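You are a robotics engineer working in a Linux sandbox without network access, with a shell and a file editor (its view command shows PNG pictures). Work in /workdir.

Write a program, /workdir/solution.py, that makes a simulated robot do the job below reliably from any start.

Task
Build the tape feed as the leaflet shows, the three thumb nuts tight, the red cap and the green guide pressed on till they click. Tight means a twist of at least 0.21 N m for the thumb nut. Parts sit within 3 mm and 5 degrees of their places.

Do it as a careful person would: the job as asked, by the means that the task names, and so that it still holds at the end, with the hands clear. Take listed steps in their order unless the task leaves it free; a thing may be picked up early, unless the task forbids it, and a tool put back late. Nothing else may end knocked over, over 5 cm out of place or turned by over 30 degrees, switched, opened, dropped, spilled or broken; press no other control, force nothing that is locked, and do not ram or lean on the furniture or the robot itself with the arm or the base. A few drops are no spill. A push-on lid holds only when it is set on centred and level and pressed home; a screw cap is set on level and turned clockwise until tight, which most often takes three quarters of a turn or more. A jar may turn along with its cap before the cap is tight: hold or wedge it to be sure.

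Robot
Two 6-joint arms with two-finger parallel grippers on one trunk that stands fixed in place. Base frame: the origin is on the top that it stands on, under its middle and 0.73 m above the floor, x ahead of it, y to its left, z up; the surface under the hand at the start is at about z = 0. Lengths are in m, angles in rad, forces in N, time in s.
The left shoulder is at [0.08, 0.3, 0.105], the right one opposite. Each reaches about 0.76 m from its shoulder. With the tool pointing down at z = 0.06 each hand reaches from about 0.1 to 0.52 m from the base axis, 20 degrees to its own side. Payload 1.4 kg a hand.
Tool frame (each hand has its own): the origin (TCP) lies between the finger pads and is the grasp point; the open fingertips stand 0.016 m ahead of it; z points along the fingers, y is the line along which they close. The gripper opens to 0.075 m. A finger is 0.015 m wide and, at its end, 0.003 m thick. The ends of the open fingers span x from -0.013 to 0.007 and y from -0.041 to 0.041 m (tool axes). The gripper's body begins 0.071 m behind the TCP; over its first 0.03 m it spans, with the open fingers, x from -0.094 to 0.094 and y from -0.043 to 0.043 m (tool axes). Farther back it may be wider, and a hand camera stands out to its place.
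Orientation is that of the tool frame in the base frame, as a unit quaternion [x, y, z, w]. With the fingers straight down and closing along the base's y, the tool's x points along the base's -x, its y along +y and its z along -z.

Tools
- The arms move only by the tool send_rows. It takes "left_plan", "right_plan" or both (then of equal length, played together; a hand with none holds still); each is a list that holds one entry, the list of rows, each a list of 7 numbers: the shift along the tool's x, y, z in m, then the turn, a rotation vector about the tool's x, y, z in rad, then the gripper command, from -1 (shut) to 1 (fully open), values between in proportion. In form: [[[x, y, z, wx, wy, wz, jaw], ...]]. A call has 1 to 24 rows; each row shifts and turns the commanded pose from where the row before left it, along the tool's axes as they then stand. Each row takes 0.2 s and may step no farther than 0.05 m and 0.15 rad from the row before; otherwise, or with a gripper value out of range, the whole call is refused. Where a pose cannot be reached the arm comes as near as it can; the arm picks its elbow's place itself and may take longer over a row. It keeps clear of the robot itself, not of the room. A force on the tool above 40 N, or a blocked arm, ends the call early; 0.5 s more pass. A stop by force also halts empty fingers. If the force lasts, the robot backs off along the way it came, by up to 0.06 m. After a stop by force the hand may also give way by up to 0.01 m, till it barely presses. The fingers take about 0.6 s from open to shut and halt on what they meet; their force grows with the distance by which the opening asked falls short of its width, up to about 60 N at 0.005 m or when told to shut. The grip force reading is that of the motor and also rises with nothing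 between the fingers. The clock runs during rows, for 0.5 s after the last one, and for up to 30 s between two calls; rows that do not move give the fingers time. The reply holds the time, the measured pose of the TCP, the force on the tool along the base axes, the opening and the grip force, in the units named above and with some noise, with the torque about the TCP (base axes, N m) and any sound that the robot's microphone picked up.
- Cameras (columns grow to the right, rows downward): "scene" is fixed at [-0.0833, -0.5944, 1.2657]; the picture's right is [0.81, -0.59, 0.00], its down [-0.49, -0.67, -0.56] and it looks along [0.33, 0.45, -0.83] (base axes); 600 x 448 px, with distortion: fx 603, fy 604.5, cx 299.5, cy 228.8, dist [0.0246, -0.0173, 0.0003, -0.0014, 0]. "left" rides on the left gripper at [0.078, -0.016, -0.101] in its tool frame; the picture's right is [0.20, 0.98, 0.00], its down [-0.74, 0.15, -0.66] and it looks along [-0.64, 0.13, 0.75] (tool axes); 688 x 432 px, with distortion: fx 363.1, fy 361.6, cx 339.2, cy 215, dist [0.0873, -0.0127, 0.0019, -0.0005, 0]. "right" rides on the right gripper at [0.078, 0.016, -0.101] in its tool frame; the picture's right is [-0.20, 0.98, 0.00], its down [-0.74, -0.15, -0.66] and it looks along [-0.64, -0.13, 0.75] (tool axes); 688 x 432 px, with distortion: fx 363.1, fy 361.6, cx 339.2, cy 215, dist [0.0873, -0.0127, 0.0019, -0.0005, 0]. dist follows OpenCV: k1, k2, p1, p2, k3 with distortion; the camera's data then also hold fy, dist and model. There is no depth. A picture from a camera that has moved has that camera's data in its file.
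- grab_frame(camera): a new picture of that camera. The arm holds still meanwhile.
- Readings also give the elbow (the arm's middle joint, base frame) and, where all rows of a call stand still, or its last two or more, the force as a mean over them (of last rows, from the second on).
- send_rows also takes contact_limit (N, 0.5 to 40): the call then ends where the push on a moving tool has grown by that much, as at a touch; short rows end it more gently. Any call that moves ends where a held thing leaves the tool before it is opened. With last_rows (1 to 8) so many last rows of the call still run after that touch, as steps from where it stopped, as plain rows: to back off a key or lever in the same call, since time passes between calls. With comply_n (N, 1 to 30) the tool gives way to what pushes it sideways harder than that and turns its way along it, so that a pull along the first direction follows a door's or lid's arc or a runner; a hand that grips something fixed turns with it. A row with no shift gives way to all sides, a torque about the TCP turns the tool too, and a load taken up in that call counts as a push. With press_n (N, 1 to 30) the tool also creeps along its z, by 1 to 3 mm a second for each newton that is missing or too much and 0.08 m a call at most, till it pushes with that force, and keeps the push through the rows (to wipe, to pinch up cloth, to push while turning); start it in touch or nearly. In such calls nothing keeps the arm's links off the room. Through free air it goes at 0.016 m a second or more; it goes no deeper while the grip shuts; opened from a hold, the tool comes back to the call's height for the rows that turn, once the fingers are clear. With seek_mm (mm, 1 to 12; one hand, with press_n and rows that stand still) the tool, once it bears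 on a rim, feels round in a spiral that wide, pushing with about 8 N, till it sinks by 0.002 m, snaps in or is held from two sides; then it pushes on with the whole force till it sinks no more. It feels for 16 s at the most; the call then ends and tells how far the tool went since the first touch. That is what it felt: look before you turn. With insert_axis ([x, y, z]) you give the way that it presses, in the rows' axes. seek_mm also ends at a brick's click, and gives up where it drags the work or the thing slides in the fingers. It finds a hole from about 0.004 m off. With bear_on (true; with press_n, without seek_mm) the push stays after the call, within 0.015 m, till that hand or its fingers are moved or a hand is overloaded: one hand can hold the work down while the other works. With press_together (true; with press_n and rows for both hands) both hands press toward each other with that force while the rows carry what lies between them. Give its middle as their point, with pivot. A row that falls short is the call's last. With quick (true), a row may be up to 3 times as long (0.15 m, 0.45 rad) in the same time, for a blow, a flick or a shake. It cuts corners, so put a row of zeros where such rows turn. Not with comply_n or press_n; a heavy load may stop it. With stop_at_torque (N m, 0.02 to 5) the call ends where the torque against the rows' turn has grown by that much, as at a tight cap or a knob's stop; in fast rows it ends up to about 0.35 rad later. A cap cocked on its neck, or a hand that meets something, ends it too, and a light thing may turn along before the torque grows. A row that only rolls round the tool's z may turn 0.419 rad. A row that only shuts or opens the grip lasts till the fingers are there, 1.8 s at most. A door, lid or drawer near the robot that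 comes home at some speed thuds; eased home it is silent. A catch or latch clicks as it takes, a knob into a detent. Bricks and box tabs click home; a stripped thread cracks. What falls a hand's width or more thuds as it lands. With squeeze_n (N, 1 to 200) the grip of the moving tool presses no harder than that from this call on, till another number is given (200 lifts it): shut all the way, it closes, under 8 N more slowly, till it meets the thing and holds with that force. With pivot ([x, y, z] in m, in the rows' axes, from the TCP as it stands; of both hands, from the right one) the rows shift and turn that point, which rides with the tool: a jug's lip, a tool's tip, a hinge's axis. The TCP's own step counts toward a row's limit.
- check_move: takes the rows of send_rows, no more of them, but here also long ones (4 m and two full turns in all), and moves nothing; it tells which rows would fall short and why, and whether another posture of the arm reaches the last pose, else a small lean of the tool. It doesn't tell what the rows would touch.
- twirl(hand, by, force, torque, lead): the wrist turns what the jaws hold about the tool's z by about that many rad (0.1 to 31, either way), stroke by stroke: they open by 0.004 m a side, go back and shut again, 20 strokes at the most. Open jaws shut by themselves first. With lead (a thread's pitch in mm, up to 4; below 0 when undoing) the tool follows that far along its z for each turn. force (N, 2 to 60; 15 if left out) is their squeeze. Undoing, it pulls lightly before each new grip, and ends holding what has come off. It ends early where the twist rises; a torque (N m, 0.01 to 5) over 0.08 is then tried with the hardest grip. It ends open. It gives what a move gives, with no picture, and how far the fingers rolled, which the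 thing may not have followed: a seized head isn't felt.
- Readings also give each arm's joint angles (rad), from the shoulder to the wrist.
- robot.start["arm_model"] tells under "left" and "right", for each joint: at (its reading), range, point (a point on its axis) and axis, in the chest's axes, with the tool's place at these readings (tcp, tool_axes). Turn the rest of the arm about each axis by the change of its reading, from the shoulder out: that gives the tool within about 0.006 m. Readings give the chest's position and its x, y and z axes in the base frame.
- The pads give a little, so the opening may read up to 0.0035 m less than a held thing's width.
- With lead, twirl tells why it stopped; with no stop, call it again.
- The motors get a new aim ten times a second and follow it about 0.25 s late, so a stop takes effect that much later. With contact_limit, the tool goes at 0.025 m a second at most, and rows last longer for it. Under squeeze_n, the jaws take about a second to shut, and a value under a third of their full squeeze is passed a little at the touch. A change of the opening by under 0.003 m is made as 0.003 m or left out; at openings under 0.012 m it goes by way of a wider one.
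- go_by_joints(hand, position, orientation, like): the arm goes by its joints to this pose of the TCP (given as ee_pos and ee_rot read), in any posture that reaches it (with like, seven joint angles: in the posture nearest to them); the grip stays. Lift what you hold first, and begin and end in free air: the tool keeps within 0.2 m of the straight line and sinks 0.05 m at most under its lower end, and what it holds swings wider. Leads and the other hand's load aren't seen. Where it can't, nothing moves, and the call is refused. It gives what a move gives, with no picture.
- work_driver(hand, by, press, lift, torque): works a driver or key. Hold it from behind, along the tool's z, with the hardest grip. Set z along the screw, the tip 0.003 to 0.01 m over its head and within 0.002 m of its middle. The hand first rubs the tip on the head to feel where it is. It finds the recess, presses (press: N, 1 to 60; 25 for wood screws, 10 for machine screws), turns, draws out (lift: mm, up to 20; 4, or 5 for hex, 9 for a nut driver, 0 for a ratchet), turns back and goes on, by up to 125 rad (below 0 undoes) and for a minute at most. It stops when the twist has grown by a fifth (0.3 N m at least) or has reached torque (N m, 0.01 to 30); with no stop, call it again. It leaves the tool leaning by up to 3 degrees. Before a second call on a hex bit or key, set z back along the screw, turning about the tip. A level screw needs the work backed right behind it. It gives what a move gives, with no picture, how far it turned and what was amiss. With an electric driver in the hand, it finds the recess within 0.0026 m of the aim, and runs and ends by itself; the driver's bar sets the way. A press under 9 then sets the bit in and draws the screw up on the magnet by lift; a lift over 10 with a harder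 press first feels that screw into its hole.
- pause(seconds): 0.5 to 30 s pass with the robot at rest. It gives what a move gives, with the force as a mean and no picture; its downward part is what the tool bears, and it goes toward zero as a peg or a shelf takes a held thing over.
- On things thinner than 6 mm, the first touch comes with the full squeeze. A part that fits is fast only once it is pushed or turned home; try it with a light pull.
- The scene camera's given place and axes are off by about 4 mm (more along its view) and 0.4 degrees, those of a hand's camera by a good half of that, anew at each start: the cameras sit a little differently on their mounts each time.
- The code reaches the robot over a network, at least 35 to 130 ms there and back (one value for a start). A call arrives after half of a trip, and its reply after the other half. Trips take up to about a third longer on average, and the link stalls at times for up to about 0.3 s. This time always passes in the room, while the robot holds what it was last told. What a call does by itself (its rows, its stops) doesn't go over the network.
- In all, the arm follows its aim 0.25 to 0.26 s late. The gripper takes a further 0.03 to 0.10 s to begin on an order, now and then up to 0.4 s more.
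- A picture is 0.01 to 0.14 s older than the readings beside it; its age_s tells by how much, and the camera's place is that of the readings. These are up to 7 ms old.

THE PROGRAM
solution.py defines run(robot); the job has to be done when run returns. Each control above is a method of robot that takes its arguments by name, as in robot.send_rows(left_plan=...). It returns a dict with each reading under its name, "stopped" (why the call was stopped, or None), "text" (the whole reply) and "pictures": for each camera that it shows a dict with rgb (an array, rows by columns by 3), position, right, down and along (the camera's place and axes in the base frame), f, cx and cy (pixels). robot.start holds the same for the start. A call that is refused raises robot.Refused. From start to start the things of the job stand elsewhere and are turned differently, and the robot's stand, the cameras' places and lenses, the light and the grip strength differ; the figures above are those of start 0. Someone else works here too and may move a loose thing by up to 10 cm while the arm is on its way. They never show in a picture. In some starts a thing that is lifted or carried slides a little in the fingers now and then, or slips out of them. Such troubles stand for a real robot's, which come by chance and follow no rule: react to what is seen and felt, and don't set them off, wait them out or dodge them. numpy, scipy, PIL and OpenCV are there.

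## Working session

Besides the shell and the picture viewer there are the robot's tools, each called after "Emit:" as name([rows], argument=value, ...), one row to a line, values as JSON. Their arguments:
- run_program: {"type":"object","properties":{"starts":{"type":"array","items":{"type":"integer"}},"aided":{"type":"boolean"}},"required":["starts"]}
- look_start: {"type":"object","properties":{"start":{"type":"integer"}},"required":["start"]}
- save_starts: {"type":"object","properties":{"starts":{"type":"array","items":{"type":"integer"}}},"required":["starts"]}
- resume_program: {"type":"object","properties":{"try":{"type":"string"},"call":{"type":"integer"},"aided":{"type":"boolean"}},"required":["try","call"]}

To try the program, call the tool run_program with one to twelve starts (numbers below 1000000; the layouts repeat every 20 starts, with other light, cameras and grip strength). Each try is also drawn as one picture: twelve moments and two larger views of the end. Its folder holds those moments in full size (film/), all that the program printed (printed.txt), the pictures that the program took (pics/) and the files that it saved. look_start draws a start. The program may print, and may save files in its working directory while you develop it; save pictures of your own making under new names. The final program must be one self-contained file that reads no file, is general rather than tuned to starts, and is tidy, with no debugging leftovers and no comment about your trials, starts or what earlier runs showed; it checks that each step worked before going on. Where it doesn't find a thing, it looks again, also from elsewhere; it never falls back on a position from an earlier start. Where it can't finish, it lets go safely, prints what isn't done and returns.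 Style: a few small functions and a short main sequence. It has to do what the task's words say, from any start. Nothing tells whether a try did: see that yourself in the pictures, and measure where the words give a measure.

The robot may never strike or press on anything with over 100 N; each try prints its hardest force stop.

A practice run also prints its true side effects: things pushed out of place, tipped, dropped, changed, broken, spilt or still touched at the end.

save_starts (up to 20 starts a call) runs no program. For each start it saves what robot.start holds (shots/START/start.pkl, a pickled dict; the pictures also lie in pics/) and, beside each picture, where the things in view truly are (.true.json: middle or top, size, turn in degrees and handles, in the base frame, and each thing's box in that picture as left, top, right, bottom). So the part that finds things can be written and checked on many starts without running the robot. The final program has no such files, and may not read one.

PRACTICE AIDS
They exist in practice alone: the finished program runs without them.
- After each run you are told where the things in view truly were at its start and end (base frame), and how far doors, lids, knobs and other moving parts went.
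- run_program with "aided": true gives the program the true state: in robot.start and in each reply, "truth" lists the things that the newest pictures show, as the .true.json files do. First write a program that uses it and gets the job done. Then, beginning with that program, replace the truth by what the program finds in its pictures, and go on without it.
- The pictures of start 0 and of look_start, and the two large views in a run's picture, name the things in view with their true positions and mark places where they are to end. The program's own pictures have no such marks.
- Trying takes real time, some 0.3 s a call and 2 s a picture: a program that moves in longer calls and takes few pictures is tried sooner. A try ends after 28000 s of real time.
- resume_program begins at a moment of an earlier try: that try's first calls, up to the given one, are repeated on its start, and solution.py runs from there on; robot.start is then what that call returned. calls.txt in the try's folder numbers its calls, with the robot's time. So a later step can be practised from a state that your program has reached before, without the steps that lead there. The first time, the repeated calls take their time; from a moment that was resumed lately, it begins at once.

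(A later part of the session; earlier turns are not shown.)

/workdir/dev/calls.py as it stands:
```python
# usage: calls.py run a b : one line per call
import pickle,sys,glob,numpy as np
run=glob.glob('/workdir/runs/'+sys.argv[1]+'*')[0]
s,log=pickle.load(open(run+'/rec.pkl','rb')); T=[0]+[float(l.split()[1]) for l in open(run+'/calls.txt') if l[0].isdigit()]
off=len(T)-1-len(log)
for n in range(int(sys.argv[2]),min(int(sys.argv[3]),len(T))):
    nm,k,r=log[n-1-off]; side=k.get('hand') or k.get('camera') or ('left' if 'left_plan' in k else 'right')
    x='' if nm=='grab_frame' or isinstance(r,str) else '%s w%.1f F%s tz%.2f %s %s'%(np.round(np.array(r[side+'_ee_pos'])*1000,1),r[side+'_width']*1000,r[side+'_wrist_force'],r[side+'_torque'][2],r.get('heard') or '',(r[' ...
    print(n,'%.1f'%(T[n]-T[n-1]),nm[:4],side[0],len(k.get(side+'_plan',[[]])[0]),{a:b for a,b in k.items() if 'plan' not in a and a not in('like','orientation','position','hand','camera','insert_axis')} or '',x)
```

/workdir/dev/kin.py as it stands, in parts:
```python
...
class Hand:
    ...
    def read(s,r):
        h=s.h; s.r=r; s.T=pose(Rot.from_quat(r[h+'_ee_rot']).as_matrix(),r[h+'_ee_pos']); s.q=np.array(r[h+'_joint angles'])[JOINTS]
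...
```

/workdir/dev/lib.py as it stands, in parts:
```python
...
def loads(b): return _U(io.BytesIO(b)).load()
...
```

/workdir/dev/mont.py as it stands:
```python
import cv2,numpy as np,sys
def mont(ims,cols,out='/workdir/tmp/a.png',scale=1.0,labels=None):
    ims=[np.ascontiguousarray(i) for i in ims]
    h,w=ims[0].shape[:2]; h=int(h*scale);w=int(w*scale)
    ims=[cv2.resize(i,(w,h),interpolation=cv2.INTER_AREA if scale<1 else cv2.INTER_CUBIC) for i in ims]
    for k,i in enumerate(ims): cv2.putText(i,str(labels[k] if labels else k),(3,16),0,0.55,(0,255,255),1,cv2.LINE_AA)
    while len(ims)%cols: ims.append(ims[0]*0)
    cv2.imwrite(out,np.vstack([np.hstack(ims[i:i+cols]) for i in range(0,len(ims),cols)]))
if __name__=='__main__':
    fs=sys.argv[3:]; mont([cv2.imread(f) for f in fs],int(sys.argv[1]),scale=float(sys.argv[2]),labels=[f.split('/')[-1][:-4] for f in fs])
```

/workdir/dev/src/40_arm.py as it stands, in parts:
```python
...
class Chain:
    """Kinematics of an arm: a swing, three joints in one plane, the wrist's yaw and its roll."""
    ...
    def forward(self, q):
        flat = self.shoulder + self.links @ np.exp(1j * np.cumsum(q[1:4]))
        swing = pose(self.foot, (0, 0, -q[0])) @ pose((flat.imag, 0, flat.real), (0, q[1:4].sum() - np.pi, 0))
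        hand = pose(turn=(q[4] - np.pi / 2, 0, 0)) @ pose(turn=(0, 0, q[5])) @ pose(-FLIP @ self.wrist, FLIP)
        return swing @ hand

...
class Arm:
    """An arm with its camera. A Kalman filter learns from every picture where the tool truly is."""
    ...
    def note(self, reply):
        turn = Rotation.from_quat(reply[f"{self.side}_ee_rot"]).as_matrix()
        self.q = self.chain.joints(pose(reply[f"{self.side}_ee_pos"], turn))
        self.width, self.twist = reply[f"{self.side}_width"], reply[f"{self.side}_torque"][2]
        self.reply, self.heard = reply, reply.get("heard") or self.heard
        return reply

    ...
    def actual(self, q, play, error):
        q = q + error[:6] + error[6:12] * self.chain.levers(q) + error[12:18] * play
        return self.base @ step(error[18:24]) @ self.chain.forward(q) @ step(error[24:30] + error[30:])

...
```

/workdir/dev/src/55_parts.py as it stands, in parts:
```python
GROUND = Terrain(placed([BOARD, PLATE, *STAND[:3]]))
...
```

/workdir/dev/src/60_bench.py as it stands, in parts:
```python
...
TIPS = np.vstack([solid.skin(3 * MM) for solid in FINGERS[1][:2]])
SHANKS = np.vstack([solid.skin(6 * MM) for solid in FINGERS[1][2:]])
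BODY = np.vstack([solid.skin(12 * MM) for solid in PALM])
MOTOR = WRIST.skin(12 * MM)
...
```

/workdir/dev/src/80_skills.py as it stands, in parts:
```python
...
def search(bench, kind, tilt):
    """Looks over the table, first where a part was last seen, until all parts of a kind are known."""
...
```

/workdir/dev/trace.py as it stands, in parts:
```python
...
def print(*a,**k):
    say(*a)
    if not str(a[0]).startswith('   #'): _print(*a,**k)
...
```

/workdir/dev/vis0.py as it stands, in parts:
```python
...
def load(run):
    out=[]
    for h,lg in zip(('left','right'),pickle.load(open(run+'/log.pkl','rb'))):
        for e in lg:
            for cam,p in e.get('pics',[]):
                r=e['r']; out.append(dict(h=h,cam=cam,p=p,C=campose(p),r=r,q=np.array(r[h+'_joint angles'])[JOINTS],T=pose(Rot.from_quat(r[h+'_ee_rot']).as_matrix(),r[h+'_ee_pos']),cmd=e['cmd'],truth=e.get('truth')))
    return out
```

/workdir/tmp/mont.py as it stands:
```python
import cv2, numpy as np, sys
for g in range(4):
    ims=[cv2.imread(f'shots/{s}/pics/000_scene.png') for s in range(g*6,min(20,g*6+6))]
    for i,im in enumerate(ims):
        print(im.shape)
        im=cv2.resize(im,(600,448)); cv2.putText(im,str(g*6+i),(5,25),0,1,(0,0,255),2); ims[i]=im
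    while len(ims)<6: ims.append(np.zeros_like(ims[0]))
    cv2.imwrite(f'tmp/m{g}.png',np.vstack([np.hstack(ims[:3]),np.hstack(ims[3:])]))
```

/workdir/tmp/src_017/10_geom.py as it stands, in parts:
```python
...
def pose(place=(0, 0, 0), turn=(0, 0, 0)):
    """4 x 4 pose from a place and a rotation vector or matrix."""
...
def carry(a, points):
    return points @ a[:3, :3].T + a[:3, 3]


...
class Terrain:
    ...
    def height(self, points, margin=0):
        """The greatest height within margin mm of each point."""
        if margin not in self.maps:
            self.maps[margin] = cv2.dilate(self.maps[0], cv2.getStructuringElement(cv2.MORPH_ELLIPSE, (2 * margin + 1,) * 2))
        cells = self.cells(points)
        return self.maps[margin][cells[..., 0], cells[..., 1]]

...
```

```bash
cd /workdir/dev; python3 calls.py 022_start78 476 484 | cut -c1-200; python3 calls.py 022_start78 494 499| cut -c1-200;  python3 calls.py 022_start78 507 511| cut -c1-200; python3 calls.py 022_start78 534 540| cut -c1-200; grep -h -o "stopped': '[^']*'" ../runs/022_*/log.txt | sed 's/row [0-9]*//' | sort | uniq -c; python3 - <<'E'
import pickle
st,log=pickle.load(open('/workdir/runs/022_start78/rec.pkl','rb'))
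print([l for l in log[481][2]['text'].split('\n') if not l.startswith(('right','chest'))])
E
```

```text
476 4.8 send l 17 {'quick': True, 'squeeze_n': 25, 'stop_at_torque': 0.25} [337.1  87.   86.9] w28.1 F[-0.2, 1.2, 0.4] tz0.00  
477 4.6 send l 19 {'quick': True} [337.6  84.   86.4] w45.1 F[1.1, -0.4, 0.6] tz0.00  
478 6.2 send l 17 {'quick': True, 'squeeze_n': 25, 'stop_at_torque': 0.25} [334.1  86.   86.1] w27.4 F[-1.2, 1.9, 0.2] tz0.01  
479 4.6 send l 19 {'quick': True} [336.4  83.1  86.1] w45.5 F[0.1, -0.5, -0.9] tz-0.01  
480 5.9 send l 17 {'quick': True, 'squeeze_n': 25, 'stop_at_torque': 0.25} [334.5  86.3  86.8] w27.4 F[0.3, 0.6, 0.5] tz0.03  
481 4.7 send l 19 {'quick': True} [337.2  84.2  86.4] w45.5 F[1.0, 0.1, 0.2] tz-0.02  
482 6.8 send l 17 {'quick': True, 'squeeze_n': 25, 'stop_at_torque': 0.25} [318.2  78.   84.3] w0.0 F[0.4, -0.6, -0.1] tz0.03  stopped in row 15 (left hand): the held thing left the tool; the comma
483 0.8 go_b l 0  [317.8  77.6  84.3] w0.0 F[0.2, 0.4, -0.5] tz0.01  
494 1.7 send l 2 {'squeeze_n': 55} [336.7  86.4  86.3] w27.8 F[-0.9, 0.4, -0.4] tz-0.01  
495 4.4 send l 18 {'quick': True} [339.4  83.7  84.3] w44.8 F[0.9, -0.3, 0.4] tz-0.04  
496 4.5 send l 17 {'quick': True, 'squeeze_n': 25, 'stop_at_torque': 0.25} [347.4  72.8  88.2] w18.5 F[1.0, -1.7, -1.6] tz-0.03  stopped in row 11 (left hand): the torque grew by the amount asked; th
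497 0.8 go_b l 0  [350.6  70.   87.7] w0.0 F[-1.0, 0.0, -0.5] tz0.00  
498 1.6 send l 4  [351.8  70.   87.7] w35.9 F[0.5, -0.1, -1.2] tz0.02  
507 1.2 send l 2 {'squeeze_n': 55} [337.1  84.5  88.1] w27.8 F[-0.4, 0.1, -0.5] tz0.00  
508 3.2 send l 12 {'quick': True} [337.4  85.4  85.6] w44.8 F[1.5, -0.2, 1.4] tz0.00  
509 4.1 send l 17 {'quick': True, 'squeeze_n': 25, 'stop_at_torque': 0.25} [346.9  70.1  89.8] w3.7 F[1.2, -1.7, -1.6] tz-0.01  stopped in row 10 (left hand): the held thing left the tool; the comma
510 0.8 go_b l 0  [347.6  67.5  89.4] w0.0 F[-0.9, -0.2, -0.6] tz0.02  
534 1.2 send l 2 {'squeeze_n': 55} [335.7  86.1  86.6] w27.4 F[-1.9, 0.1, 0.5] tz-0.06  
535 3.6 send l 14 {'quick': True} [336.7  85.8  87.4] w45.1 F[-0.6, 0.2, -1.2] tz-0.01  
536 5.7 send l 17 {'quick': True, 'squeeze_n': 25, 'stop_at_torque': 0.25} [336.5  86.9  87. ] w28.1 F[0.7, -1.5, 1.1] tz0.13  
537 4.6 send l 19 {'quick': True} [336.   85.7  86.3] w45.1 F[-0.9, 0.9, -1.1] tz0.02  
538 3.7 send l 17 {'quick': True, 'squeeze_n': 25, 'stop_at_torque': 0.25} [351.5  73.8  90.2] w4.4 F[-1.7, 0.3, -1.7] tz-0.01  stopped in row 9 (left hand): the held thing left the tool; the comman
539 0.8 go_b l 0  [353.7  71.2  90.3] w0.0 F[2.0, -0.6, 0.3] tz-0.01  
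     17 stopped': 'stopped in  (left hand): the held thing left the tool; the commanded pose is now the measured one'
      8 stopped': 'stopped in  (left hand): the torque grew by the amount asked; the commanded pose is now the measured one'
      1 stopped': 'stopped in  (right hand): the force on the tool passed its limit at 40 N (the readings are from after the stop); the commanded pose is now the measured one'
['t: 1114.8', 'left_ee_pos: [0.3182, 0.078, 0.0843]', 'left_ee_rot: [0.976, 0.211, -0.054, -0.01]', 'left_wrist_force: [0.4, -0.6, -0.1]', 'left_torque: [-0.01, 0.04, 0.03]', 'left_width: 0.0', 'left_grip_force: 44.2', 'left_joint angles: [0.792, 0.274, 0.0, 1.66, 1.281, 1.491, -1.927]', 'left_elbow: [0.124, 0.2352, 0.3591]', "left joints allow a turn about the tool's z of: [0.0, -4.189]", 'stopped in row 15 (left hand): the held thing left the tool; the commanded pose is now the measured one']
```

```bash
cd /workdir; for s in 43 74; do echo == $s; grep -v -e align -e settle runs/022_start$s/log.txt | cut -c1-170 | grep -B7 -A1 "Trying anew"; done
```

```text
== 43
  #58 gripped: w 16.4 hold-nominal [-0.9 -0.  -0. ]
     in hand [ 0.5  0.  -0.3] [-0.1 -1.2  0. ] sup 0.84 est-true [ 0.6 -0.3  0.9] tilt 1/1
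  #66 lower to 47.8 [ 0.1  0.1 -0.7] F [0.3, 0.3, -0.5] w 16.4
     in hand [ 0.4  0.  -0.1] [-0.1 -1.3  0. ] sup 0.89 est-true [ 0.7 -0.1  0.6] tilt 0/1
  #68 lower to 0.0 [1.1 0.2 0.9] F [1.4, -1.1, 1.4] w 16.4
  #71 seat [-0.3 -0.   0.6] lean 1.1 sup 0.85 est-true [ 0.7 -0.   0.6] tilt 1/0
#72 t147 wall238 spacer cost 0.2 left at [ 176. -126.] yaw -105 lean 0 lift 0.0 op 34 sl 0.30 | at [ 11. -83.] yaw -105 lean 0 lift 0.0 op 25 sl 0.57  
Trying anew: the spacer does not lie as expected.
#75 t154 wall247 brake ring cost 0.2 left at [159. 124.] yaw -90 lean 0 lift 0.0 op 54 sl 0.53 | at [  0. 108.] yaw -0 lean 0 lift 0.0 op 45 sl 0.59  
--
     in hand [-1.5  0.1 -0.9] [-0.8  1.   0.5] sup 0.79 est-true [-0.2 -0.7  1.4] tilt 1/1
  #328 lower to 0.0 [-1.8 -0.   2.7] F [-2.7, -3.7, -2.3] w 43.7
  #331 seat [ 0.8 -0.9  0.4] lean 0.4 sup 0.95 est-true [-0.2  0.1  0.4] tilt 0/0
#332 t549 wall891 thumb nut cost 0.1 left at [-78. 373.] yaw 132 lean 1 lift 0.0 op 45 sl 0.59 | at [  0. 108.] yaw 105 lean 0 lift 0.0 op 36 sl 0.35  
  close: moved [-0.1 -0.  -0.1] score 0.83 lift 0.0 op 45 est-true [-0.7  1.  -0.6] tilt 1/0
  #341 gripped: w 27.6 hold-nominal [ 0.2 -0.2 -0.8]
   #342 send_rows {'stopped': 'stopped in row 5 (left hand): the held thing left the tool; the commanded pose is now the measured one', 'stopped in row 5 (left hand)': 't
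Trying anew: stopped in row 5 (left hand): the held thing left the tool; the commanded pose is now the measured one.
Trying anew: the thumb nut is not in the fingers.
  #345 PEER [-78.2 372.5   0. ] 35
--
  close: moved [ 0.2  0.1 -0. ] score 0.74 lift 0.2 op 42 true?
  #498 gripped: w 24.8 hold-nominal [-0.  -0.8 -1.3]
     in hand [ 0.4 -0.1 -0.4] [0.6 7.3 1.3] sup 0.65 true?
  #508 SPIRAL True [-0.6 -1.8 -4.6]
     in hand [ 0.3 -0.3 -0.5] [1.1 7.1 1.7] sup 0.56 true?
  #511 press (28,) {} None [-3.2 -0.2 -0.8] F [-0.6, -0.3, 1.8]
  #514 seat [0.2 0.2 2.2] lean 0.7 sup 0.76 true?
Trying anew: the green guide is not home.
#515 t1186 wall1689 red cap cost 0.8 right at [ 202. -281.] yaw 0 lean 22 lift 0.5 op 32 sl 0.76 | at [-11. -48.] yaw 60 lean 23 lift 0.4 op 23 sl 0.52  
== 74
     in hand [-0.3  0.1  0.9] [ 0.1  4.9 -0. ] sup 0.92 est-true [ 0.5  0.5 -0.7] tilt 5/3
  #445 lower to 3.0 [-0.3  0.6  3.8] F [0.6, -0.7, 2.9] w 27.4
  #448 thread True
   #466 send_rows {'stopped': 'stopped in row 11 (left hand): the torque grew by the amount asked; the commanded pose is now the measured one', 'stopped in row 11 (left h
  #471 tight True 0.46
  #474 seat [0.2 0.4 0.3] lean 2.1 sup 0.84 est-true [0.2 0.4 0.3] tilt 2/0
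#475 t632 wall1585 green guide cost 9.5 right at [  14. -488.] yaw 46 lean 25 lift 2.9 op 36 sl 0.58 | at [ -10. -340.] yaw -70 lean 0 lift 0.0 op 33 sl 0.39 SPARE 
Trying anew: the green guide does not lie as expected.
#481 t1099 wall1625 red cap cost 8.8 right at [ 128. -506.] yaw -92 lean 38 lift 1.3 op 32 sl 0.25 | at [ -10. -280.] yaw 30 lean 7 lift 0.0 op 23 sl 0.39 SPARE 
--
  #489 gripped: w 15.2 hold-nominal [ 0. -2.  1.]
     in hand [-0.  -0.  -1.2] [ 0.   0.4 -0. ] sup 0.99 true?
  #495 lower to 0.0 [-1.1 -1.   1.1] F [-0.5, -1.2, 0.0] w 15.2
#497 t1160 wall1661 red cap cost 2.5 right at [ -10. -280.] yaw 30 lean 52 lift 2.2 op 32 sl 0.25 | at [-11. -48.] yaw 180 lean 38 lift 0.0 op 23 sl 0.21  
  close: moved [-1.8 -2.2  0.2] score 0.93 lift 1.9 op 32 true?
   #502 send_rows {'stopped': 'stopped in row 6 (right hand): the force on the tool passed its limit at 40 N (the readings are from after the stop); the commanded pose is
   #503 go_by_joints {'stops so far': '1, the hardest at 40 N'}
Trying anew: stopped in row 6 (right hand): the force on the tool passed its limit at 40 N (the readings are from after the stop); the commanded pose is now the measured 
  #503 PEER [  14.3 -488.    11. ] 20
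   #504 go_by_joints {'stops so far': '1, the hardest at 40 N'}
   #505 send_rows {'stops so far': '1, the hardest at 40 N'}
#506 t1178 wall1678 green guide cost 9.2 right at [  14. -490.] yaw 46 lean 24 lift 2.6 op 36 sl 0.57 | at [ -30. -360.] yaw -70 lean 0 lift 0.0 op 33 sl 0.44 SPARE 
   #507 go_by_joints {'stops so far': '1, the hardest at 40 N'}
   #508 send_rows {'stops so far': '1, the hardest at 40 N'}
Trying anew: the green guide does not lie as expected.
#509 t1187 wall1686 red cap cost 2.4 right at [ -11. -282.] yaw 31 lean 53 lift 1.8 op 32 sl 0.24 | at [-11. -48.] yaw 180 lean 38 lift 0.0 op 23 sl 0.21  
--
     in hand [-1.   0.2 -0.7] [ 0.  -0.2  0.1] sup 0.99 true?
   #545 send_rows {'stops so far': '1, the hardest at 40 N'}
   #546 send_rows {'stops so far': '1, the hardest at 40 N'}
  #546 lower to 1.8 [1.6 0.8 7.1] F [0.0, -1.8, 1.0] w 14.8
   #547 send_rows {'stops so far': '1, the hardest at 40 N'}
  #547 SPIRAL False [0.9 0.5 0.1]
   #548 send_rows {'stops so far': '1, the hardest at 40 N'}
Trying anew: the red cap does not go on.
   #549 send_rows {'stops so far': '1, the hardest at 40 N'}
```

```bash
cd /workdir/dev; python3 - <<'E'
import pickle,glob,numpy as np
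for run in sorted(glob.glob('/workdir/runs/022_*')+glob.glob('/workdir/runs/019_*')):
    st,log=pickle.load(open(run+'/rec.pkl','rb'))
    i=0
    print(run[-11:],'shut force',[np.median([r[s+'_grip_force'] for n,k,r in log if isinstance(r,dict) and r.get(s+'_width',1)==0][:20]) for s in('left','right')])
    for i,(n,k,r) in enumerate(log):
        if k.get('squeeze_n')==60:
            s='left' if 'left_plan' in k else 'right'; j=i+1; t=[]
            while log[j][0]=='send_rows' and len(log[j][1][s+'_plan'][0])==3: t.append(log[j][2][s+'_torque'][2]); j+=1
            p=next(l for l in log[i::-1] if 'stop_at_torque' in l[1])
            print('  ',i+1,s,'stroke end: F',p[2][s+'_grip_force'],'tz',p[2][s+'_torque'][2],(p[2]['stopped'] or '')[11:18],'| F',r[s+'_grip_force'],'w',r[s+'_width'],log[j-1][2][s+'_width'],' '.join('%d'%round(100*x) for x in t))
E
```

```text
019_start42 shut force [np.float64(45.9), np.float64(43.8)]
   103 left stroke end: F 23.4 tz -0.04 row 7 ( | F 60.7 w 0.0273 0.0271 33 35 63
019_start47 shut force [np.float64(46.0), np.float64(45.75)]
   70 left stroke end: F 20.5 tz -0.08 row 10  | F 60.0 w 0.0273 0.027 29 44
019_start54 shut force [np.float64(30.25), np.float64(42.2)]
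   72 left stroke end: F 21.5 tz -0.1 row 10  | F 54.6 w 0.0274 0.0274 36 52
019_start58 shut force [np.float64(44.5), np.float64(44.5)]
   68 left stroke end: F 22.7 tz 0.23  | F 57.9 w 0.0277 0.0277 44
022_start43 shut force [np.float64(38.5), np.float64(38.650000000000006)]
   386 left stroke end: F 22.4 tz 0.01 row 11  | F 50.3 w 0.0276 0.0276 21 31 36 38 45
   434 left stroke end: F 24.0 tz -0.1 row 10  | F 49.4 w 0.0276 0.0276 20 30 30 34 39
   481 left stroke end: F 23.1 tz 0.16  | F 50.3 w 0.0276 0.0276 19 32 39
022_start45 shut force [np.float64(44.45), np.float64(44.6)]
   363 left stroke end: F 21.7 tz -0.04 row 10  | F 58.0 w 0.0273 0.0273 16 23 32 30 29 26 29 31 41
022_start74 shut force [np.float64(42.25), np.float64(39.2)]
   366 left stroke end: F 20.9 tz -0.07 row 12  | F 55.2 w 0.0278 0.0278 19 29 30 33 31 32 32 35 34 48
   426 left stroke end: F 23.6 tz 0.17  | F 54.6 w 0.0278 0.0278 23 42
   469 left stroke end: F 22.5 tz -0.05 row 11  | F 54.8 w 0.0274 0.0274 28 46
022_start78 shut force [np.float64(44.5), np.float64(44.5)]
   379 left stroke end: F 19.9 tz -0.05 row 11  | F 57.4 w 0.0278 0.0278 13 25 27 23 28 28 31 38 37 40
   431 left stroke end: F 24.2 tz -0.08 row 11  | F 58.1 w 0.0274 0.0274 9 18 25 25 32 32 41
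```

```bash
cd /workdir/dev; python3 calls.py 022_start74 497 504 | cut -c1-200;  python3 calls.py 022_start74 509 520 | cut -c1-200; grep -v -e "stops so far" ../runs/022_start74/log.txt | awk '/^#475/{p=1} p' | grep -v align | cut -c1-190 | head -70; python3 - <<'E'
import pickle
st,log=pickle.load(open('/workdir/runs/022_start74/rec.pkl','rb'))
print([l for l in log[501][2]['text'].split('\n') if not l.startswith(('left','chest'))])
E
```

```text
497 1.9 send r 7  [272.  -85.2  72.2] w22.9 F[-0.8, -1.3, 0.2] tz-0.02  
498 1.7 go_b r 0  [271.9 -84.9  72.2] w22.9 F[0.8, 0.9, 0.6] tz0.03  
499 3.9 send r 14  [248.  -98.1  67.1] w31.8 F[-0.6, 0.4, 0.7] tz-0.01  
500 0.0 grab r 0  
501 2.9 send r 9  [267.8 -88.5  60. ] w31.8 F[0.9, 1.0, 0.5] tz-0.02  
502 1.7 send r 7  [263.6 -92.2  25.5] w31.8 F[0.1, 0.4, 0.1] tz0.02  stopped in row 6 (right hand): the force on the tool passed its limit 
503 0.7 go_b r 0  [263.7 -92.2  25.5] w31.8 F[-0.8, -0.9, -0.1] tz0.01  
509 0.1 grab r 0  
510 2.3 go_b r 0  [ 291.6 -303.4   66.9] w35.9 F[-1.4, -0.9, -0.4] tz0.05  
511 3.7 send r 13  [245.4 -99.2  64. ] w31.8 F[0.3, 0.6, 0.8] tz0.02  
512 0.0 grab r 0  
513 2.7 send r 9  [264.4 -90.9  57.3] w31.8 F[-0.2, 0.1, -0.7] tz-0.01  
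514 1.8 send r 6  [265.7 -90.2  25.4] w31.8 F[-0.9, -1.0, -1.0] tz0.00  
515 1.2 send r 2 {'squeeze_n': 55} [265.8 -89.9  25.6] w14.8 F[-1.1, -0.5, -0.8] tz0.01  
516 1.7 send r 6  [267.  -89.5  58.3] w14.8 F[0.1, 1.3, 0.2] tz0.01  
517 0.8 go_b r 0  [266.9 -89.4  58.3] w14.8 F[0.4, -0.3, -0.4] tz0.00  
518 6.5 send r 24  [269.8 146.8 114.1] w14.8 F[0.4, 0.5, 1.1] tz-0.02  
519 1.4 send r 4  [269.9 146.8 114. ] w14.8 F[-0.4, -1.0, -0.7] tz0.04  
#475 t632 wall1585 green guide cost 9.5 right at [  14. -488.] yaw 46 lean 25 lift 2.9 op 36 sl 0.58 | at [ -10. -340.] yaw -70 lean 0 lift 0.0 op 33 sl 0.39 SPARE 
Trying anew: the green guide does not lie as expected.
#481 t1099 wall1625 red cap cost 8.8 right at [ 128. -506.] yaw -92 lean 38 lift 1.3 op 32 sl 0.25 | at [ -10. -280.] yaw 30 lean 7 lift 0.0 op 23 sl 0.39 SPARE 
  close: moved [-3.1 -1.3 -0.1] score 0.87 lift 1.5 op 32 true?
     settle x2 [-0.6 -0.1  0.2] bias [-0.2 -4.   0.4  0.1 -3.1 -0. ]
  #489 gripped: w 15.2 hold-nominal [ 0. -2.  1.]
     in hand [-0.  -0.  -1.2] [ 0.   0.4 -0. ] sup 0.99 true?
     settle x1 [ 0.4 -1.  -1.1] bias [-1.1 -0.9 -1.   1.2 -0.   0.3]
  #495 lower to 0.0 [-1.1 -1.   1.1] F [-0.5, -1.2, 0.0] w 15.2
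#497 t1160 wall1661 red cap cost 2.5 right at [ -10. -280.] yaw 30 lean 52 lift 2.2 op 32 sl 0.25 | at [-11. -48.] yaw 180 lean 38 lift 0.0 op 23 sl 0.21  
  close: moved [-1.8 -2.2  0.2] score 0.93 lift 1.9 op 32 true?
     settle x1 [ 1.1  0.9 -0.8] bias [ 0.1 -4.8  1.2  3.4  0.9  0.2]
Trying anew: stopped in row 6 (right hand): the force on the tool passed its limit at 40 N (the readings are from after the stop); the commanded pose is now the measured one.
  #503 PEER [  14.3 -488.    11. ] 20
#506 t1178 wall1678 green guide cost 9.2 right at [  14. -490.] yaw 46 lean 24 lift 2.6 op 36 sl 0.57 | at [ -30. -360.] yaw -70 lean 0 lift 0.0 op 33 sl 0.44 SPARE 
Trying anew: the green guide does not lie as expected.
#509 t1187 wall1686 red cap cost 2.4 right at [ -11. -282.] yaw 31 lean 53 lift 1.8 op 32 sl 0.24 | at [-11. -48.] yaw 180 lean 38 lift 0.0 op 23 sl 0.21  
  close: moved [-1.4 -1.   0.2] score 0.96 lift 1.7 op 32 true?
     settle x1 [-1.1 -0.3 -2.5] bias [ 2.  -2.3 -2.3  1.7  2.3  1.1]
  #515 gripped: w 14.8 hold-nominal [-0.  -2.2  1.3]
     in hand [-1.   0.2 -0.6] [ 0.  -0.2  0.1] sup 0.95 true?
     settle x1 [-0.4 -0.5 -1.3] bias [-0.  -0.9  0.3 -2.  -1.   0.9]
  #522 lower to 1.8 [ 2.1 -0.1  7.8] F [0.0, -0.1, 0.3] w 14.8
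  #523 SPIRAL False [1.2 0.5 1. ]
     in hand [-1.   0.2 -0.7] [ 0.  -0.2  0.1] sup 0.99 true?
     settle x3 [-0.8 -2.  -0.3] bias [ 1.   0.8 -6.9 -0.   0.2  1.1]
  #531 lower to 1.8 [1.3 1.3 7.3] F [-0.3, -2.2, 2.3] w 14.8
  #532 SPIRAL False [2.4 2.2 0.5]
     in hand [-1.   0.2 -0.7] [ 0.  -0.3  0.1] sup 0.99 true?
     settle x2 [ 0.3 -0.2  0.7] bias [-0.3 -1.1  0.2  0.  -1.2  0.5]
  #539 lower to 1.8 [1.8 0.9 7.6] F [-1.3, 3.4, 1.7] w 14.8
  #540 SPIRAL False [0.9 1.1 0.3]
     in hand [-1.   0.2 -0.7] [ 0.  -0.2  0.1] sup 0.99 true?
     settle x1 [ 0.3 -0.  -0.8] bias [-0.3 -0.8  0.1 -0.2  0.1 -1.8]
  #546 lower to 1.8 [1.6 0.8 7.1] F [0.0, -1.8, 1.0] w 14.8
  #547 SPIRAL False [0.9 0.5 0.1]
Trying anew: the red cap does not go on.
     in hand [-0.9  0.2 -0.7] [0.  0.8 0.1] sup 0.99 true?
     settle x1 [ 1.2 -0.3  2.5] bias [-0.9  2.9 -0.7 -1.   0.6 -2.6]
  #554 lower to 1.3 [0.4 0.  1.1] F [0.0, -0.8, 0.3] w 14.8
#556 t1289 wall1821 green guide cost 8.7 right at [  14. -488.] yaw 45 lean 16 lift 3.5 op 36 sl 0.67 | at [ -50. -220.] yaw 150 lean 8 lift 0.0 op 33 sl 0.56 SPARE 
  close: moved [0. 0. 0.] score 0.70 lift 3.5 op 36 true?
     settle x2 [ 0.  -0.7  0.5] bias [-3.  -2.7  2.1 -2.5 -0.  -4.3]
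  #564 gripped: w 24.8 hold-nominal [-0.  -3.8 -1.1]
     in hand [-1.8 -0.1 -0.2] [ 0.  -1.6  0. ] sup 0.74 true?
     settle x1 [ 0.9 -0.3 -0.1] bias [-2.2  1.1 -0.8  1.1 -2.8 -3. ]
  #570 lower to 0.0 [-0.3 -0.6 -0.9] F [0.4, 1.4, -0.9] w 24.8
#572 t1326 wall1856 green guide cost 2.3 right at [ -50. -220.] yaw 150 lean 38 lift 0.0 op 42 sl 0.47 | at [   0. -152.] yaw 90 lean 52 lift 0.0 op 33 sl 0.80  
  close: moved [0. 0. 0.] score 0.60 lift 0.0 op 42 true?
     settle x1 [-0.3 -0.8 -0.8] bias [-0.   0.1 -1.5  0.5 -0.9 -0.1]
  #578 gripped: w 24.8 hold-nominal [-0.  -2.2 -1.1]
     in hand [0.9 0.  0.2] [0.6 7.5 1.5] sup 0.62 true?
     settle x3 [ 0.1 -0.7  1.5] bias [ 0.8  1.5 -2.6 -3.8  3.2  2.7]
     settle x2 [ 0.5 -1.9  0.1] bias [-2.8 -0.7 -3.9 -2.9  0.5  0.3]
  #589 SPIRAL False [0.3 4.8 0.7]
     in hand [ 0.  -0.2  0.7] [1.3 1.5 1.6] sup 0.64 true?
     settle x1 [ 0.6 -0.1  1.3] bias [-0.   1.3  1.1 -2.   1.4 -0.4]
     settle x2 [ 0.5 -0.5 -1.6] bias [-0.9  1.5 -1.5 -2.  -0.5 -1.3]
  #597 SPIRAL True [-0.8  0.8 -6. ]
     in hand [-0.   0.   0.5] [-0.2  0.2 -0.4] sup 0.62 true?
  #600 press (28,) {} None [-0.4  1.8 -1.8] F [-2.0, -1.5, 3.4]
  #603 seat [0.3 0.1 0.6] lean 0.6 sup 0.72 true?
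#604 t1090 wall1937 red cap cost 0.4 left at [-126.  -44.] yaw 45 lean 0 lift 0.0 op 32 sl 0.51 | at [-11. -48.] yaw 60 lean 0 lift 0.0 op 23 sl 0.38  
  close: moved [0.2 0.4 0.1] score 0.91 lift 0.0 op 32 true?
     settle x1 [ 0.2 -0.8  1. ] bias [-2.  -0.1  2.3 -1.2 -0.6 -1.8]
  #613 gripped: w 14.4 hold-nominal [-0.9 -0.9  1. ]
     in hand [-0.2  0.1 -0.2] [-0.1  0.2  0. ] sup 0.96 true?
     settle x1 [ 0.7  0.1 -0. ] bias [ 0.8 -3.3  3.3 -2.5 -0.2  0.5]
  #619 lower to 1.8 [-1.   0.3 -0.6] F [-0.2, 0.6, -0.1] w 14.4
     in hand [-0.1  0.1 -0.3] [-0.1  0.2  0. ] sup 0.98 true?
['t: 1169.9', 'right_ee_pos: [0.2636, -0.0922, 0.0255]', 'right_ee_rot: [-0.263, 0.859, 0.125, 0.421]', 'right_wrist_force: [0.1, 0.4, 0.1]', 'right_torque: [-0.01, -0.02, 0.02]', 'right_width: 0.0318', 'right_grip_force: 0.0', 'right_joint angles: [0.911, -0.37, 0.0, 2.779, -0.15, 1.824, 0.195]', 'right_elbow: [0.0141, -0.3599, 0.3509]', "right joints allow a turn about the tool's z of: [1.92, -2.443]", 'stops so far: 1, the hardest at 40 N', 'stopped in row 6 (right hand): the force on the tool passed its limit at 40 N (the readings are from after the stop); the commanded pose is now the measured one']
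```

```bash
cd /workdir/dev; export OMP_NUM_THREADS=1 OPENBLAS_NUM_THREADS=1; cat sv.py; grep align ../runs/022_start74/log.txt | awk '{n=substr($1,2)+0} n>=518 && n<=548' | cut -c1-120; python3 - <<'E'
from lib import *
S=pickle.load(open('/workdir/runs/022_start74/states.pkl','rb')); d=loads(S[509])
a=Arm.__new__(Arm); x=d['arms'][1]; a.__dict__.update(x); a.chain=Chain.__new__(Chain); a.chain.__dict__.update(x['chain'])
st,log=pickle.load(open('/workdir/runs/022_start74/rec.pkl','rb'))
for i in (501,513):
    a.note(log[i][2]); T=a.actual(a.q,0,a.error); print(a.q,T[:3,3]*1000,T[:3,:3])
    for nm,P in(('tips',TIPS),('shanks',SHANKS),('body',BODY),('motor',carry(pose((-0.044, 0, 0), (0, 0, a.q[5])) @ pose((0.044, 0, 0)),MOTOR))):
        if nm in('tips','shanks'): P=np.vstack([P+(0,.016,0),(P+(0,.016,0))*(1,-1,1)])
        W=carry(T,P); h=W[:,2]-GROUND.height(W); k=h.argmin(); print(nm,P[k]*1000,W[k]*1000,h[k]*1000)
    B=carry(a.chain.forward(a.q),BODY)-a.chain.foot; k=norm(B[:,:2],axis=1).argmin(); print('foot',B[k]*1000,BODY[k]*1000)
E
```

```text
# usage: sv.py run half scale n n n ...  -> tmp/a.png crops round the tool's pad (half=0: whole picture)
from lib import *
run=glob.glob('/workdir/runs/'+sys.argv[1]+'*')[0]; half=int(sys.argv[2]); sc=float(sys.argv[3]); ns=[int(a) for a in sys.argv[4:]]
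V=run_views(run,ns); ims=[]
for n in ns:
    v=V[n]; allb=placed(FIXTURE)+bodies_of(v.built)
    im=overlay(v,allb if not os.environ.get('NO') else [],bodies_of(v.held+v.loose),scale=sc,col=(255,255,0),gamma=.7)
    if not os.environ.get('NO'): overlay(v,bodies_of(v.held+v.loose),allb,scale=sc,im=im)
    if half: im=crop(v,im,(v.tool@pose((0,0,float(os.environ.get('Z',.025)))))[:3,3],half,sc).copy()
    cv2.putText(im,str(n),(5,20),0,.7,(0,0,255),2); ims.append(im)
cols=max(1,min(len(ims),1500//ims[0].shape[1]))
while len(ims)%cols: ims.append(np.zeros_like(ims[0]))
cv2.imwrite('/workdir/tmp/a.png',np.vstack([np.hstack(ims[i:i+cols]) for i in range(0,len(ims),cols)]))
  #520 align [-0.3 -0.4 -0.6 -0.1 -0.7  0.1] sup 0.79 len 4326
  #527 align [ 0.6  0.2  0.  -0.4  2.6 -0.7] sup 0.18 len 4275
  #536 align [ 0.2  0.1 -0.1 -0.9  0.1  0.2] sup 0.72 len 4267
  #544 align [ 0.1  0.   0.   0.   0.6 -0.4] sup 0.21 len 4245
[-0.91 -0.37  2.78 -0.15  1.32 -0.2 ] [ -20.72 -289.11   25.83] [[-0.52 -0.52  0.68]
 [-0.32  0.85  0.41]
 [-0.79 -0.   -0.61]]
tips [ 6.1 18.5 16. ] [ -22.7  -268.68   11.2 ] 1.9963367006928383
shanks [  6.1  23.6 -11.3] [ -43.8  -275.51   27.91] 18.710259885519935
body [ 101.   35. -108.] [-164.73 -335.61   12.09] 12.088573396283833
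motor [ -45.56   -7.85 -132.  ] [ -82.04 -335.45  142.68] 133.47651237063792
foot [ 93.    91.57 -52.65] [  75.  -35. -140.]
[-0.92 -0.35  2.78 -0.17  1.3  -0.21] [ -18.64 -287.06   25.76] [[-0.52 -0.51  0.69]
 [-0.31  0.86  0.4 ]
 [-0.8  -0.   -0.61]]
tips [ 6.1 18.5 16. ] [ -20.25 -266.55   11.2 ] 1.9959266721209339
shanks [  6.1  23.6 -11.3] [ -41.56 -273.18   27.74] 18.536999540389196
body [ 101.   35. -108.] [-163.14 -331.66   10.84] 10.84432134912143
motor [ -44.62   -2.94 -132.  ] [ -84.34 -329.13  141.24] 132.04321018235194
foot [ 93.43  94.92 -53.9 ] [  75.  -35. -140.]
```

```bash
cd /workdir/dev; export OMP_NUM_THREADS=1 OPENBLAS_NUM_THREADS=1; python3 sv.py 022_start74 110 1.7 520 527 536 544; python3 calls.py 022_start74 519 548 | cut -c1-130
```

```text
519 1.4 send r 4  [269.9 146.8 114. ] w14.8 F[-0.4, -1.0, -0.7] tz0.04  
520 0.0 grab r 0  
521 2.7 send r 9  [269.8 147.5  93.1] w14.8 F[0.3, 0.9, -0.5] tz0.00  
522 2.2 send r 8  [271.9 148.1  90.3] w14.8 F[0.0, -0.1, 0.3] tz-0.02  
523 5.4 send r 24  [271.6 148.6  90.4] w14.8 F[-0.3, 1.7, 1.8] tz0.05  
524 1.8 send r 6  [271.1 146.4 107. ] w14.8 F[0.8, -0.7, 0.2] tz0.03  
525 0.7 go_b r 0  [271.3 146.2 106.9] w14.8 F[-0.4, 0.3, -0.2] tz-0.01  
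526 2.4 send r 7  [269.8 146.  111.3] w14.8 F[0.1, -1.9, 0.5] tz0.00  
527 0.0 grab r 0  
528 2.7 send r 9  [269.3 146.4  94.9] w14.8 F[-0.6, -1.8, -0.2] tz-0.02  
529 2.4 send r 9  [270.8 149.1  90.9] w14.8 F[-0.1, 1.8, 0.9] tz-0.01  
530 2.4 send r 9  [269.8 145.8  93.6] w14.8 F[0.2, -1.9, -1.7] tz0.00  
531 2.3 send r 9  [271.6 149.4  90.1] w14.8 F[-0.3, -2.2, 2.3] tz-0.02  
532 5.4 send r 24  [272.7 150.4  90.3] w14.8 F[-0.8, 0.3, 1.8] tz0.00  
533 1.8 send r 6  [273.2 151.5 108. ] w14.8 F[0.8, 1.4, -0.2] tz0.01  
534 0.8 go_b r 0  [272.9 151.3 107.6] w14.8 F[-0.6, 0.4, 0.0] tz0.04  
535 2.3 send r 7  [270.4 148.1 107. ] w14.8 F[0.1, 0.5, -0.7] tz-0.02  
536 0.1 grab r 0  
537 2.7 send r 9  [270.2 148.   92.3] w14.8 F[-0.2, 3.0, -0.2] tz0.02  
538 2.3 send r 9  [270.7 147.7  95.2] w14.8 F[0.3, 1.4, -0.2] tz0.02  
539 2.4 send r 9  [272.1 148.9  90.5] w14.8 F[-1.3, 3.4, 1.7] tz0.01  
540 5.4 send r 24  [271.8 148.7  90.3] w14.8 F[-0.1, 0.1, 0.6] tz0.05  
541 1.8 send r 6  [271.  149.2 107.8] w14.8 F[0.5, -2.0, -0.1] tz0.01  
542 0.7 go_b r 0  [271.4 148.9 107.7] w14.8 F[-0.4, 0.1, 0.1] tz0.04  
543 2.4 send r 7  [269.9 146.6 106.8] w14.8 F[-0.5, -1.5, -0.3] tz-0.03  
544 0.0 grab r 0  
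545 2.7 send r 9  [270.8 147.9  93.7] w14.8 F[0.1, -1.0, -0.3] tz0.00  
546 2.2 send r 8  [272.4 148.6  90. ] w14.8 F[0.0, -1.8, 1.0] tz-0.03  
547 5.3 send r 24  [271.9 148.1  90.1] w14.8 F[-0.5, -1.7, -0.1] tz-0.03  
```

View /workdir/tmp/a.png

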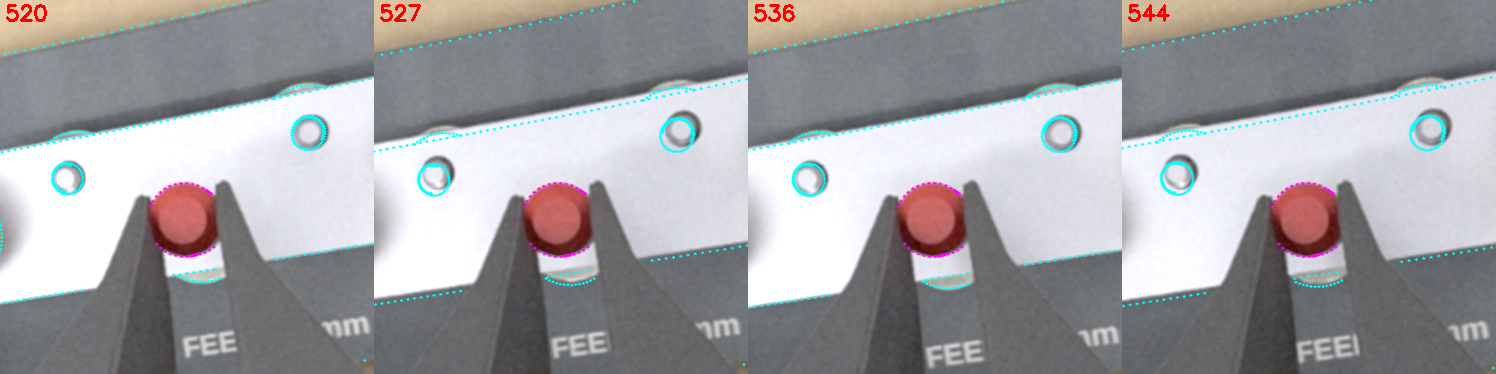

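```bash
cd /workdir; cat > dev/stat.py <<'E'
# usage: stat.py run-prefix... : entry statistics and low-support aligns
import re,sys,glob,numpy as np,collections
f=lambda s:np.array(list(map(float,s.split())))
S=collections.defaultdict(list); low=0; tot=0; sups=[]
for run in sorted(r for p in sys.argv[1:] for r in glob.glob('/workdir/runs/'+p+'*')):
    L=open(run+'/log.txt').read().split('\n'); kind=None; prev=None
    L=[l for l in L if 'stops so far' not in l]
    for i,l in enumerate(L):
        if m:=re.match(r'#(\d+) t\d+ wall\d+ (.*?) cost.*\|.*lean (\d+)',l): kind,lean=m[2],int(m[3]); spare='SPARE' in l
        if m:=re.search(r'align .* sup ([\d.]+) len (\d+)',l):
            if int(m[2])>1500: sups.append(float(m[1]))
        if (m:=re.search(r'#(\d+) lower to ([-\d.]+) \[(.*?)\]',l)) and 'settle' in L[i-1] and not spare and 'in hand' in L[i-2] and float(m[2])!=0:
            d=f(m[3]); s=f(re.search(r'\[(.*?)\]',L[i-1])[1]); sp=L[i+1]
            ok='first' if 'SPIRAL' not in sp else 'spiral' if 'True' in sp else 'fail'
            if kind=='thumb nut': ok='first' if any('thread True' in x for x in L[i+1:i+3]) else 'fail'
            S[kind].append((ok,run[-11:],m[1],lean,s[:2],d))
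for k,v in S.items():
    print(k,dict(collections.Counter(x[0] for x in v)),'mean |settle| %.1f |end| %.1f'%(np.mean([np.hypot(*x[4]) for x in v]),np.mean([np.hypot(*x[5][:2]) for x in v])))
    for x in v:
        if x[0]!='first': print('    ',*x)
print('support quantiles',np.quantile(sups,[.02,.05,.1,.25,.5,.75]).round(2),len(sups))
E
python3 dev/stat.py 017 018 022
```

```text
Traceback (most recent call last):
  File "/workdir/dev/stat.py", line 6, in <module>
    L=open(run+'/log.txt').read().split('\n'); kind=None; prev=None
      ~~~~^^^^^^^^^^^^^^^^
FileNotFoundError: [Errno 2] No such file or directory: '/workdir/runs/018_start40/log.txt'
```

```bash
cd /workdir; mv dev/stat.py dev/st.py; python3 dev/st.py 017 022
```

```text
spacer {'first': 18, 'fail': 3, 'spiral': 2} mean |settle| 0.7 |end| 0.9
     fail /017_start1 175 23 [-0.   1.1] [ 1.2 -1.9  5.6]
     fail /017_start1 188 23 [-0.  -0.5] [ 0.9 -0.8  5.6]
     fail /017_start1 199 23 [0.3 0.2] [ 1.  -0.4  5.5]
     spiral /017_start1 290 57 [-0.4 -0.1] [0.6 0.7 4. ]
     spiral 022_start78 87 7 [-1.1  1.8] [0.7 1.  3. ]
brake ring {'spiral': 2, 'fail': 3, 'first': 4} mean |settle| 0.4 |end| 0.9
     spiral /017_start0 128 0 [ 0.3 -0.1] [1.2 0.2 4.2]
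     fail /017_start1 316 0 [-0.1 -0.3] [0.3 0.5 4.4]
     fail /017_start1 330 0 [-0.  -0.1] [-0.3 -1.3  4.3]
     fail /017_start1 341 0 [-0.1  0.3] [ 1.1 -0.   4.4]
     spiral /017_start1 353 0 [-0.1  0.4] [1.3 0.7 4. ]
platter {'first': 6} mean |settle| 0.6 |end| 0.7
reel {'first': 12} mean |settle| 0.6 |end| 0.8
cover {'first': 7} mean |settle| 0.8 |end| 0.9
rubber roller {'first': 3, 'spiral': 3} mean |settle| 0.9 |end| 0.9
     spiral /017_start1 654 12 [-0.  -0.4] [-1.  -0.9  3.7]
     spiral 022_start45 191 15 [-0.6  0.4] [ 0.6 -0.8  3.8]
     spiral 022_start74 195 0 [-0.8  0.9] [ 0.2 -0.2  5.1]
guide roller {'first': 9, 'spiral': 4, 'fail': 1} mean |settle| 0.7 |end| 0.9
     spiral /017_start0 287 57 [0.2 0.1] [-0.4  1.2  5.7]
     fail /017_start1 684 11 [-0.8  0.9] [ 0.5 -0.9  3.9]
     spiral /017_start1 696 11 [-0.  -0.3] [-0.2  0.2  2.8]
     spiral /017_start1 727 23 [0.6 1.5] [2.1 0.1 4.8]
     spiral 022_start74 240 15 [ 0.9 -1. ] [ 0.8 -0.3  6.9]
sleeve {'spiral': 5, 'fail': 2, 'first': 7} mean |settle| 0.5 |end| 0.9
     spiral /017_start0 312 34 [-0.  -0.5] [-0.2 -0.3  5. ]
     fail /017_start0 337 46 [-0.4  0.1] [1.9 0.3 7.7]
     fail /017_start0 352 46 [-0.  -0.1] [0.8 0.3 7.8]
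     spiral /017_start0 366 46 [-0.2 -0. ] [ 1.5 -0.4  7.3]
     spiral /017_start1 756 34 [ 0.3 -0.1] [2.6 0.6 4.2]
     spiral /017_start1 784 12 [-0.2  0.2] [ 1.  -0.1  4.5]
     spiral 022_start78 298 15 [-0.4 -0.1] [0.4 0.4 5.8]
bridge {'fail': 4, 'first': 5, 'spiral': 2} mean |settle| 1.8 |end| 1.4
     fail /017_start0 399 23 [-1.  -0.3] [0.3 0.1 7.1]
     fail 022_start43 308 23 [ 0.2 -2.9] [ 0.5 -0.7  7.6]
     fail 022_start43 317 23 [ 0.2 -2.9] [-0.5 -2.2  8.6]
     spiral 022_start74 307 23 [ 0.5 -4. ] [ 1.4 -1.4  5.5]
     spiral 022_start74 317 23 [-0.7 -1.5] [-1.9 -0.9  7.8]
     fail 022_start78 319 30 [-1.2 -2. ] [-0.4 -0.3  6.1]
thumb nut {'first': 16} mean |settle| 0.6 |end| 1.0
green guide {'first': 1} mean |settle| 0.2 |end| 2.9
red cap {'spiral': 1, 'first': 3, 'fail': 4} mean |settle| 0.7 |end| 1.4
     spiral /017_start1 1346 46 [-0.3 -0.2] [1.7 1.3 7.4]
     fail 022_start74 522 38 [-0.4 -0.5] [ 2.1 -0.1  7.8]
     fail 022_start74 531 38 [-0.8 -2. ] [1.3 1.3 7.3]
     fail 022_start74 539 38 [ 0.3 -0.2] [1.8 0.9 7.6]
     fail 022_start74 546 38 [ 0.3 -0. ] [1.6 0.8 7.1]
support quantiles [0.5  0.53 0.57 0.62 0.69 0.74] 371
```

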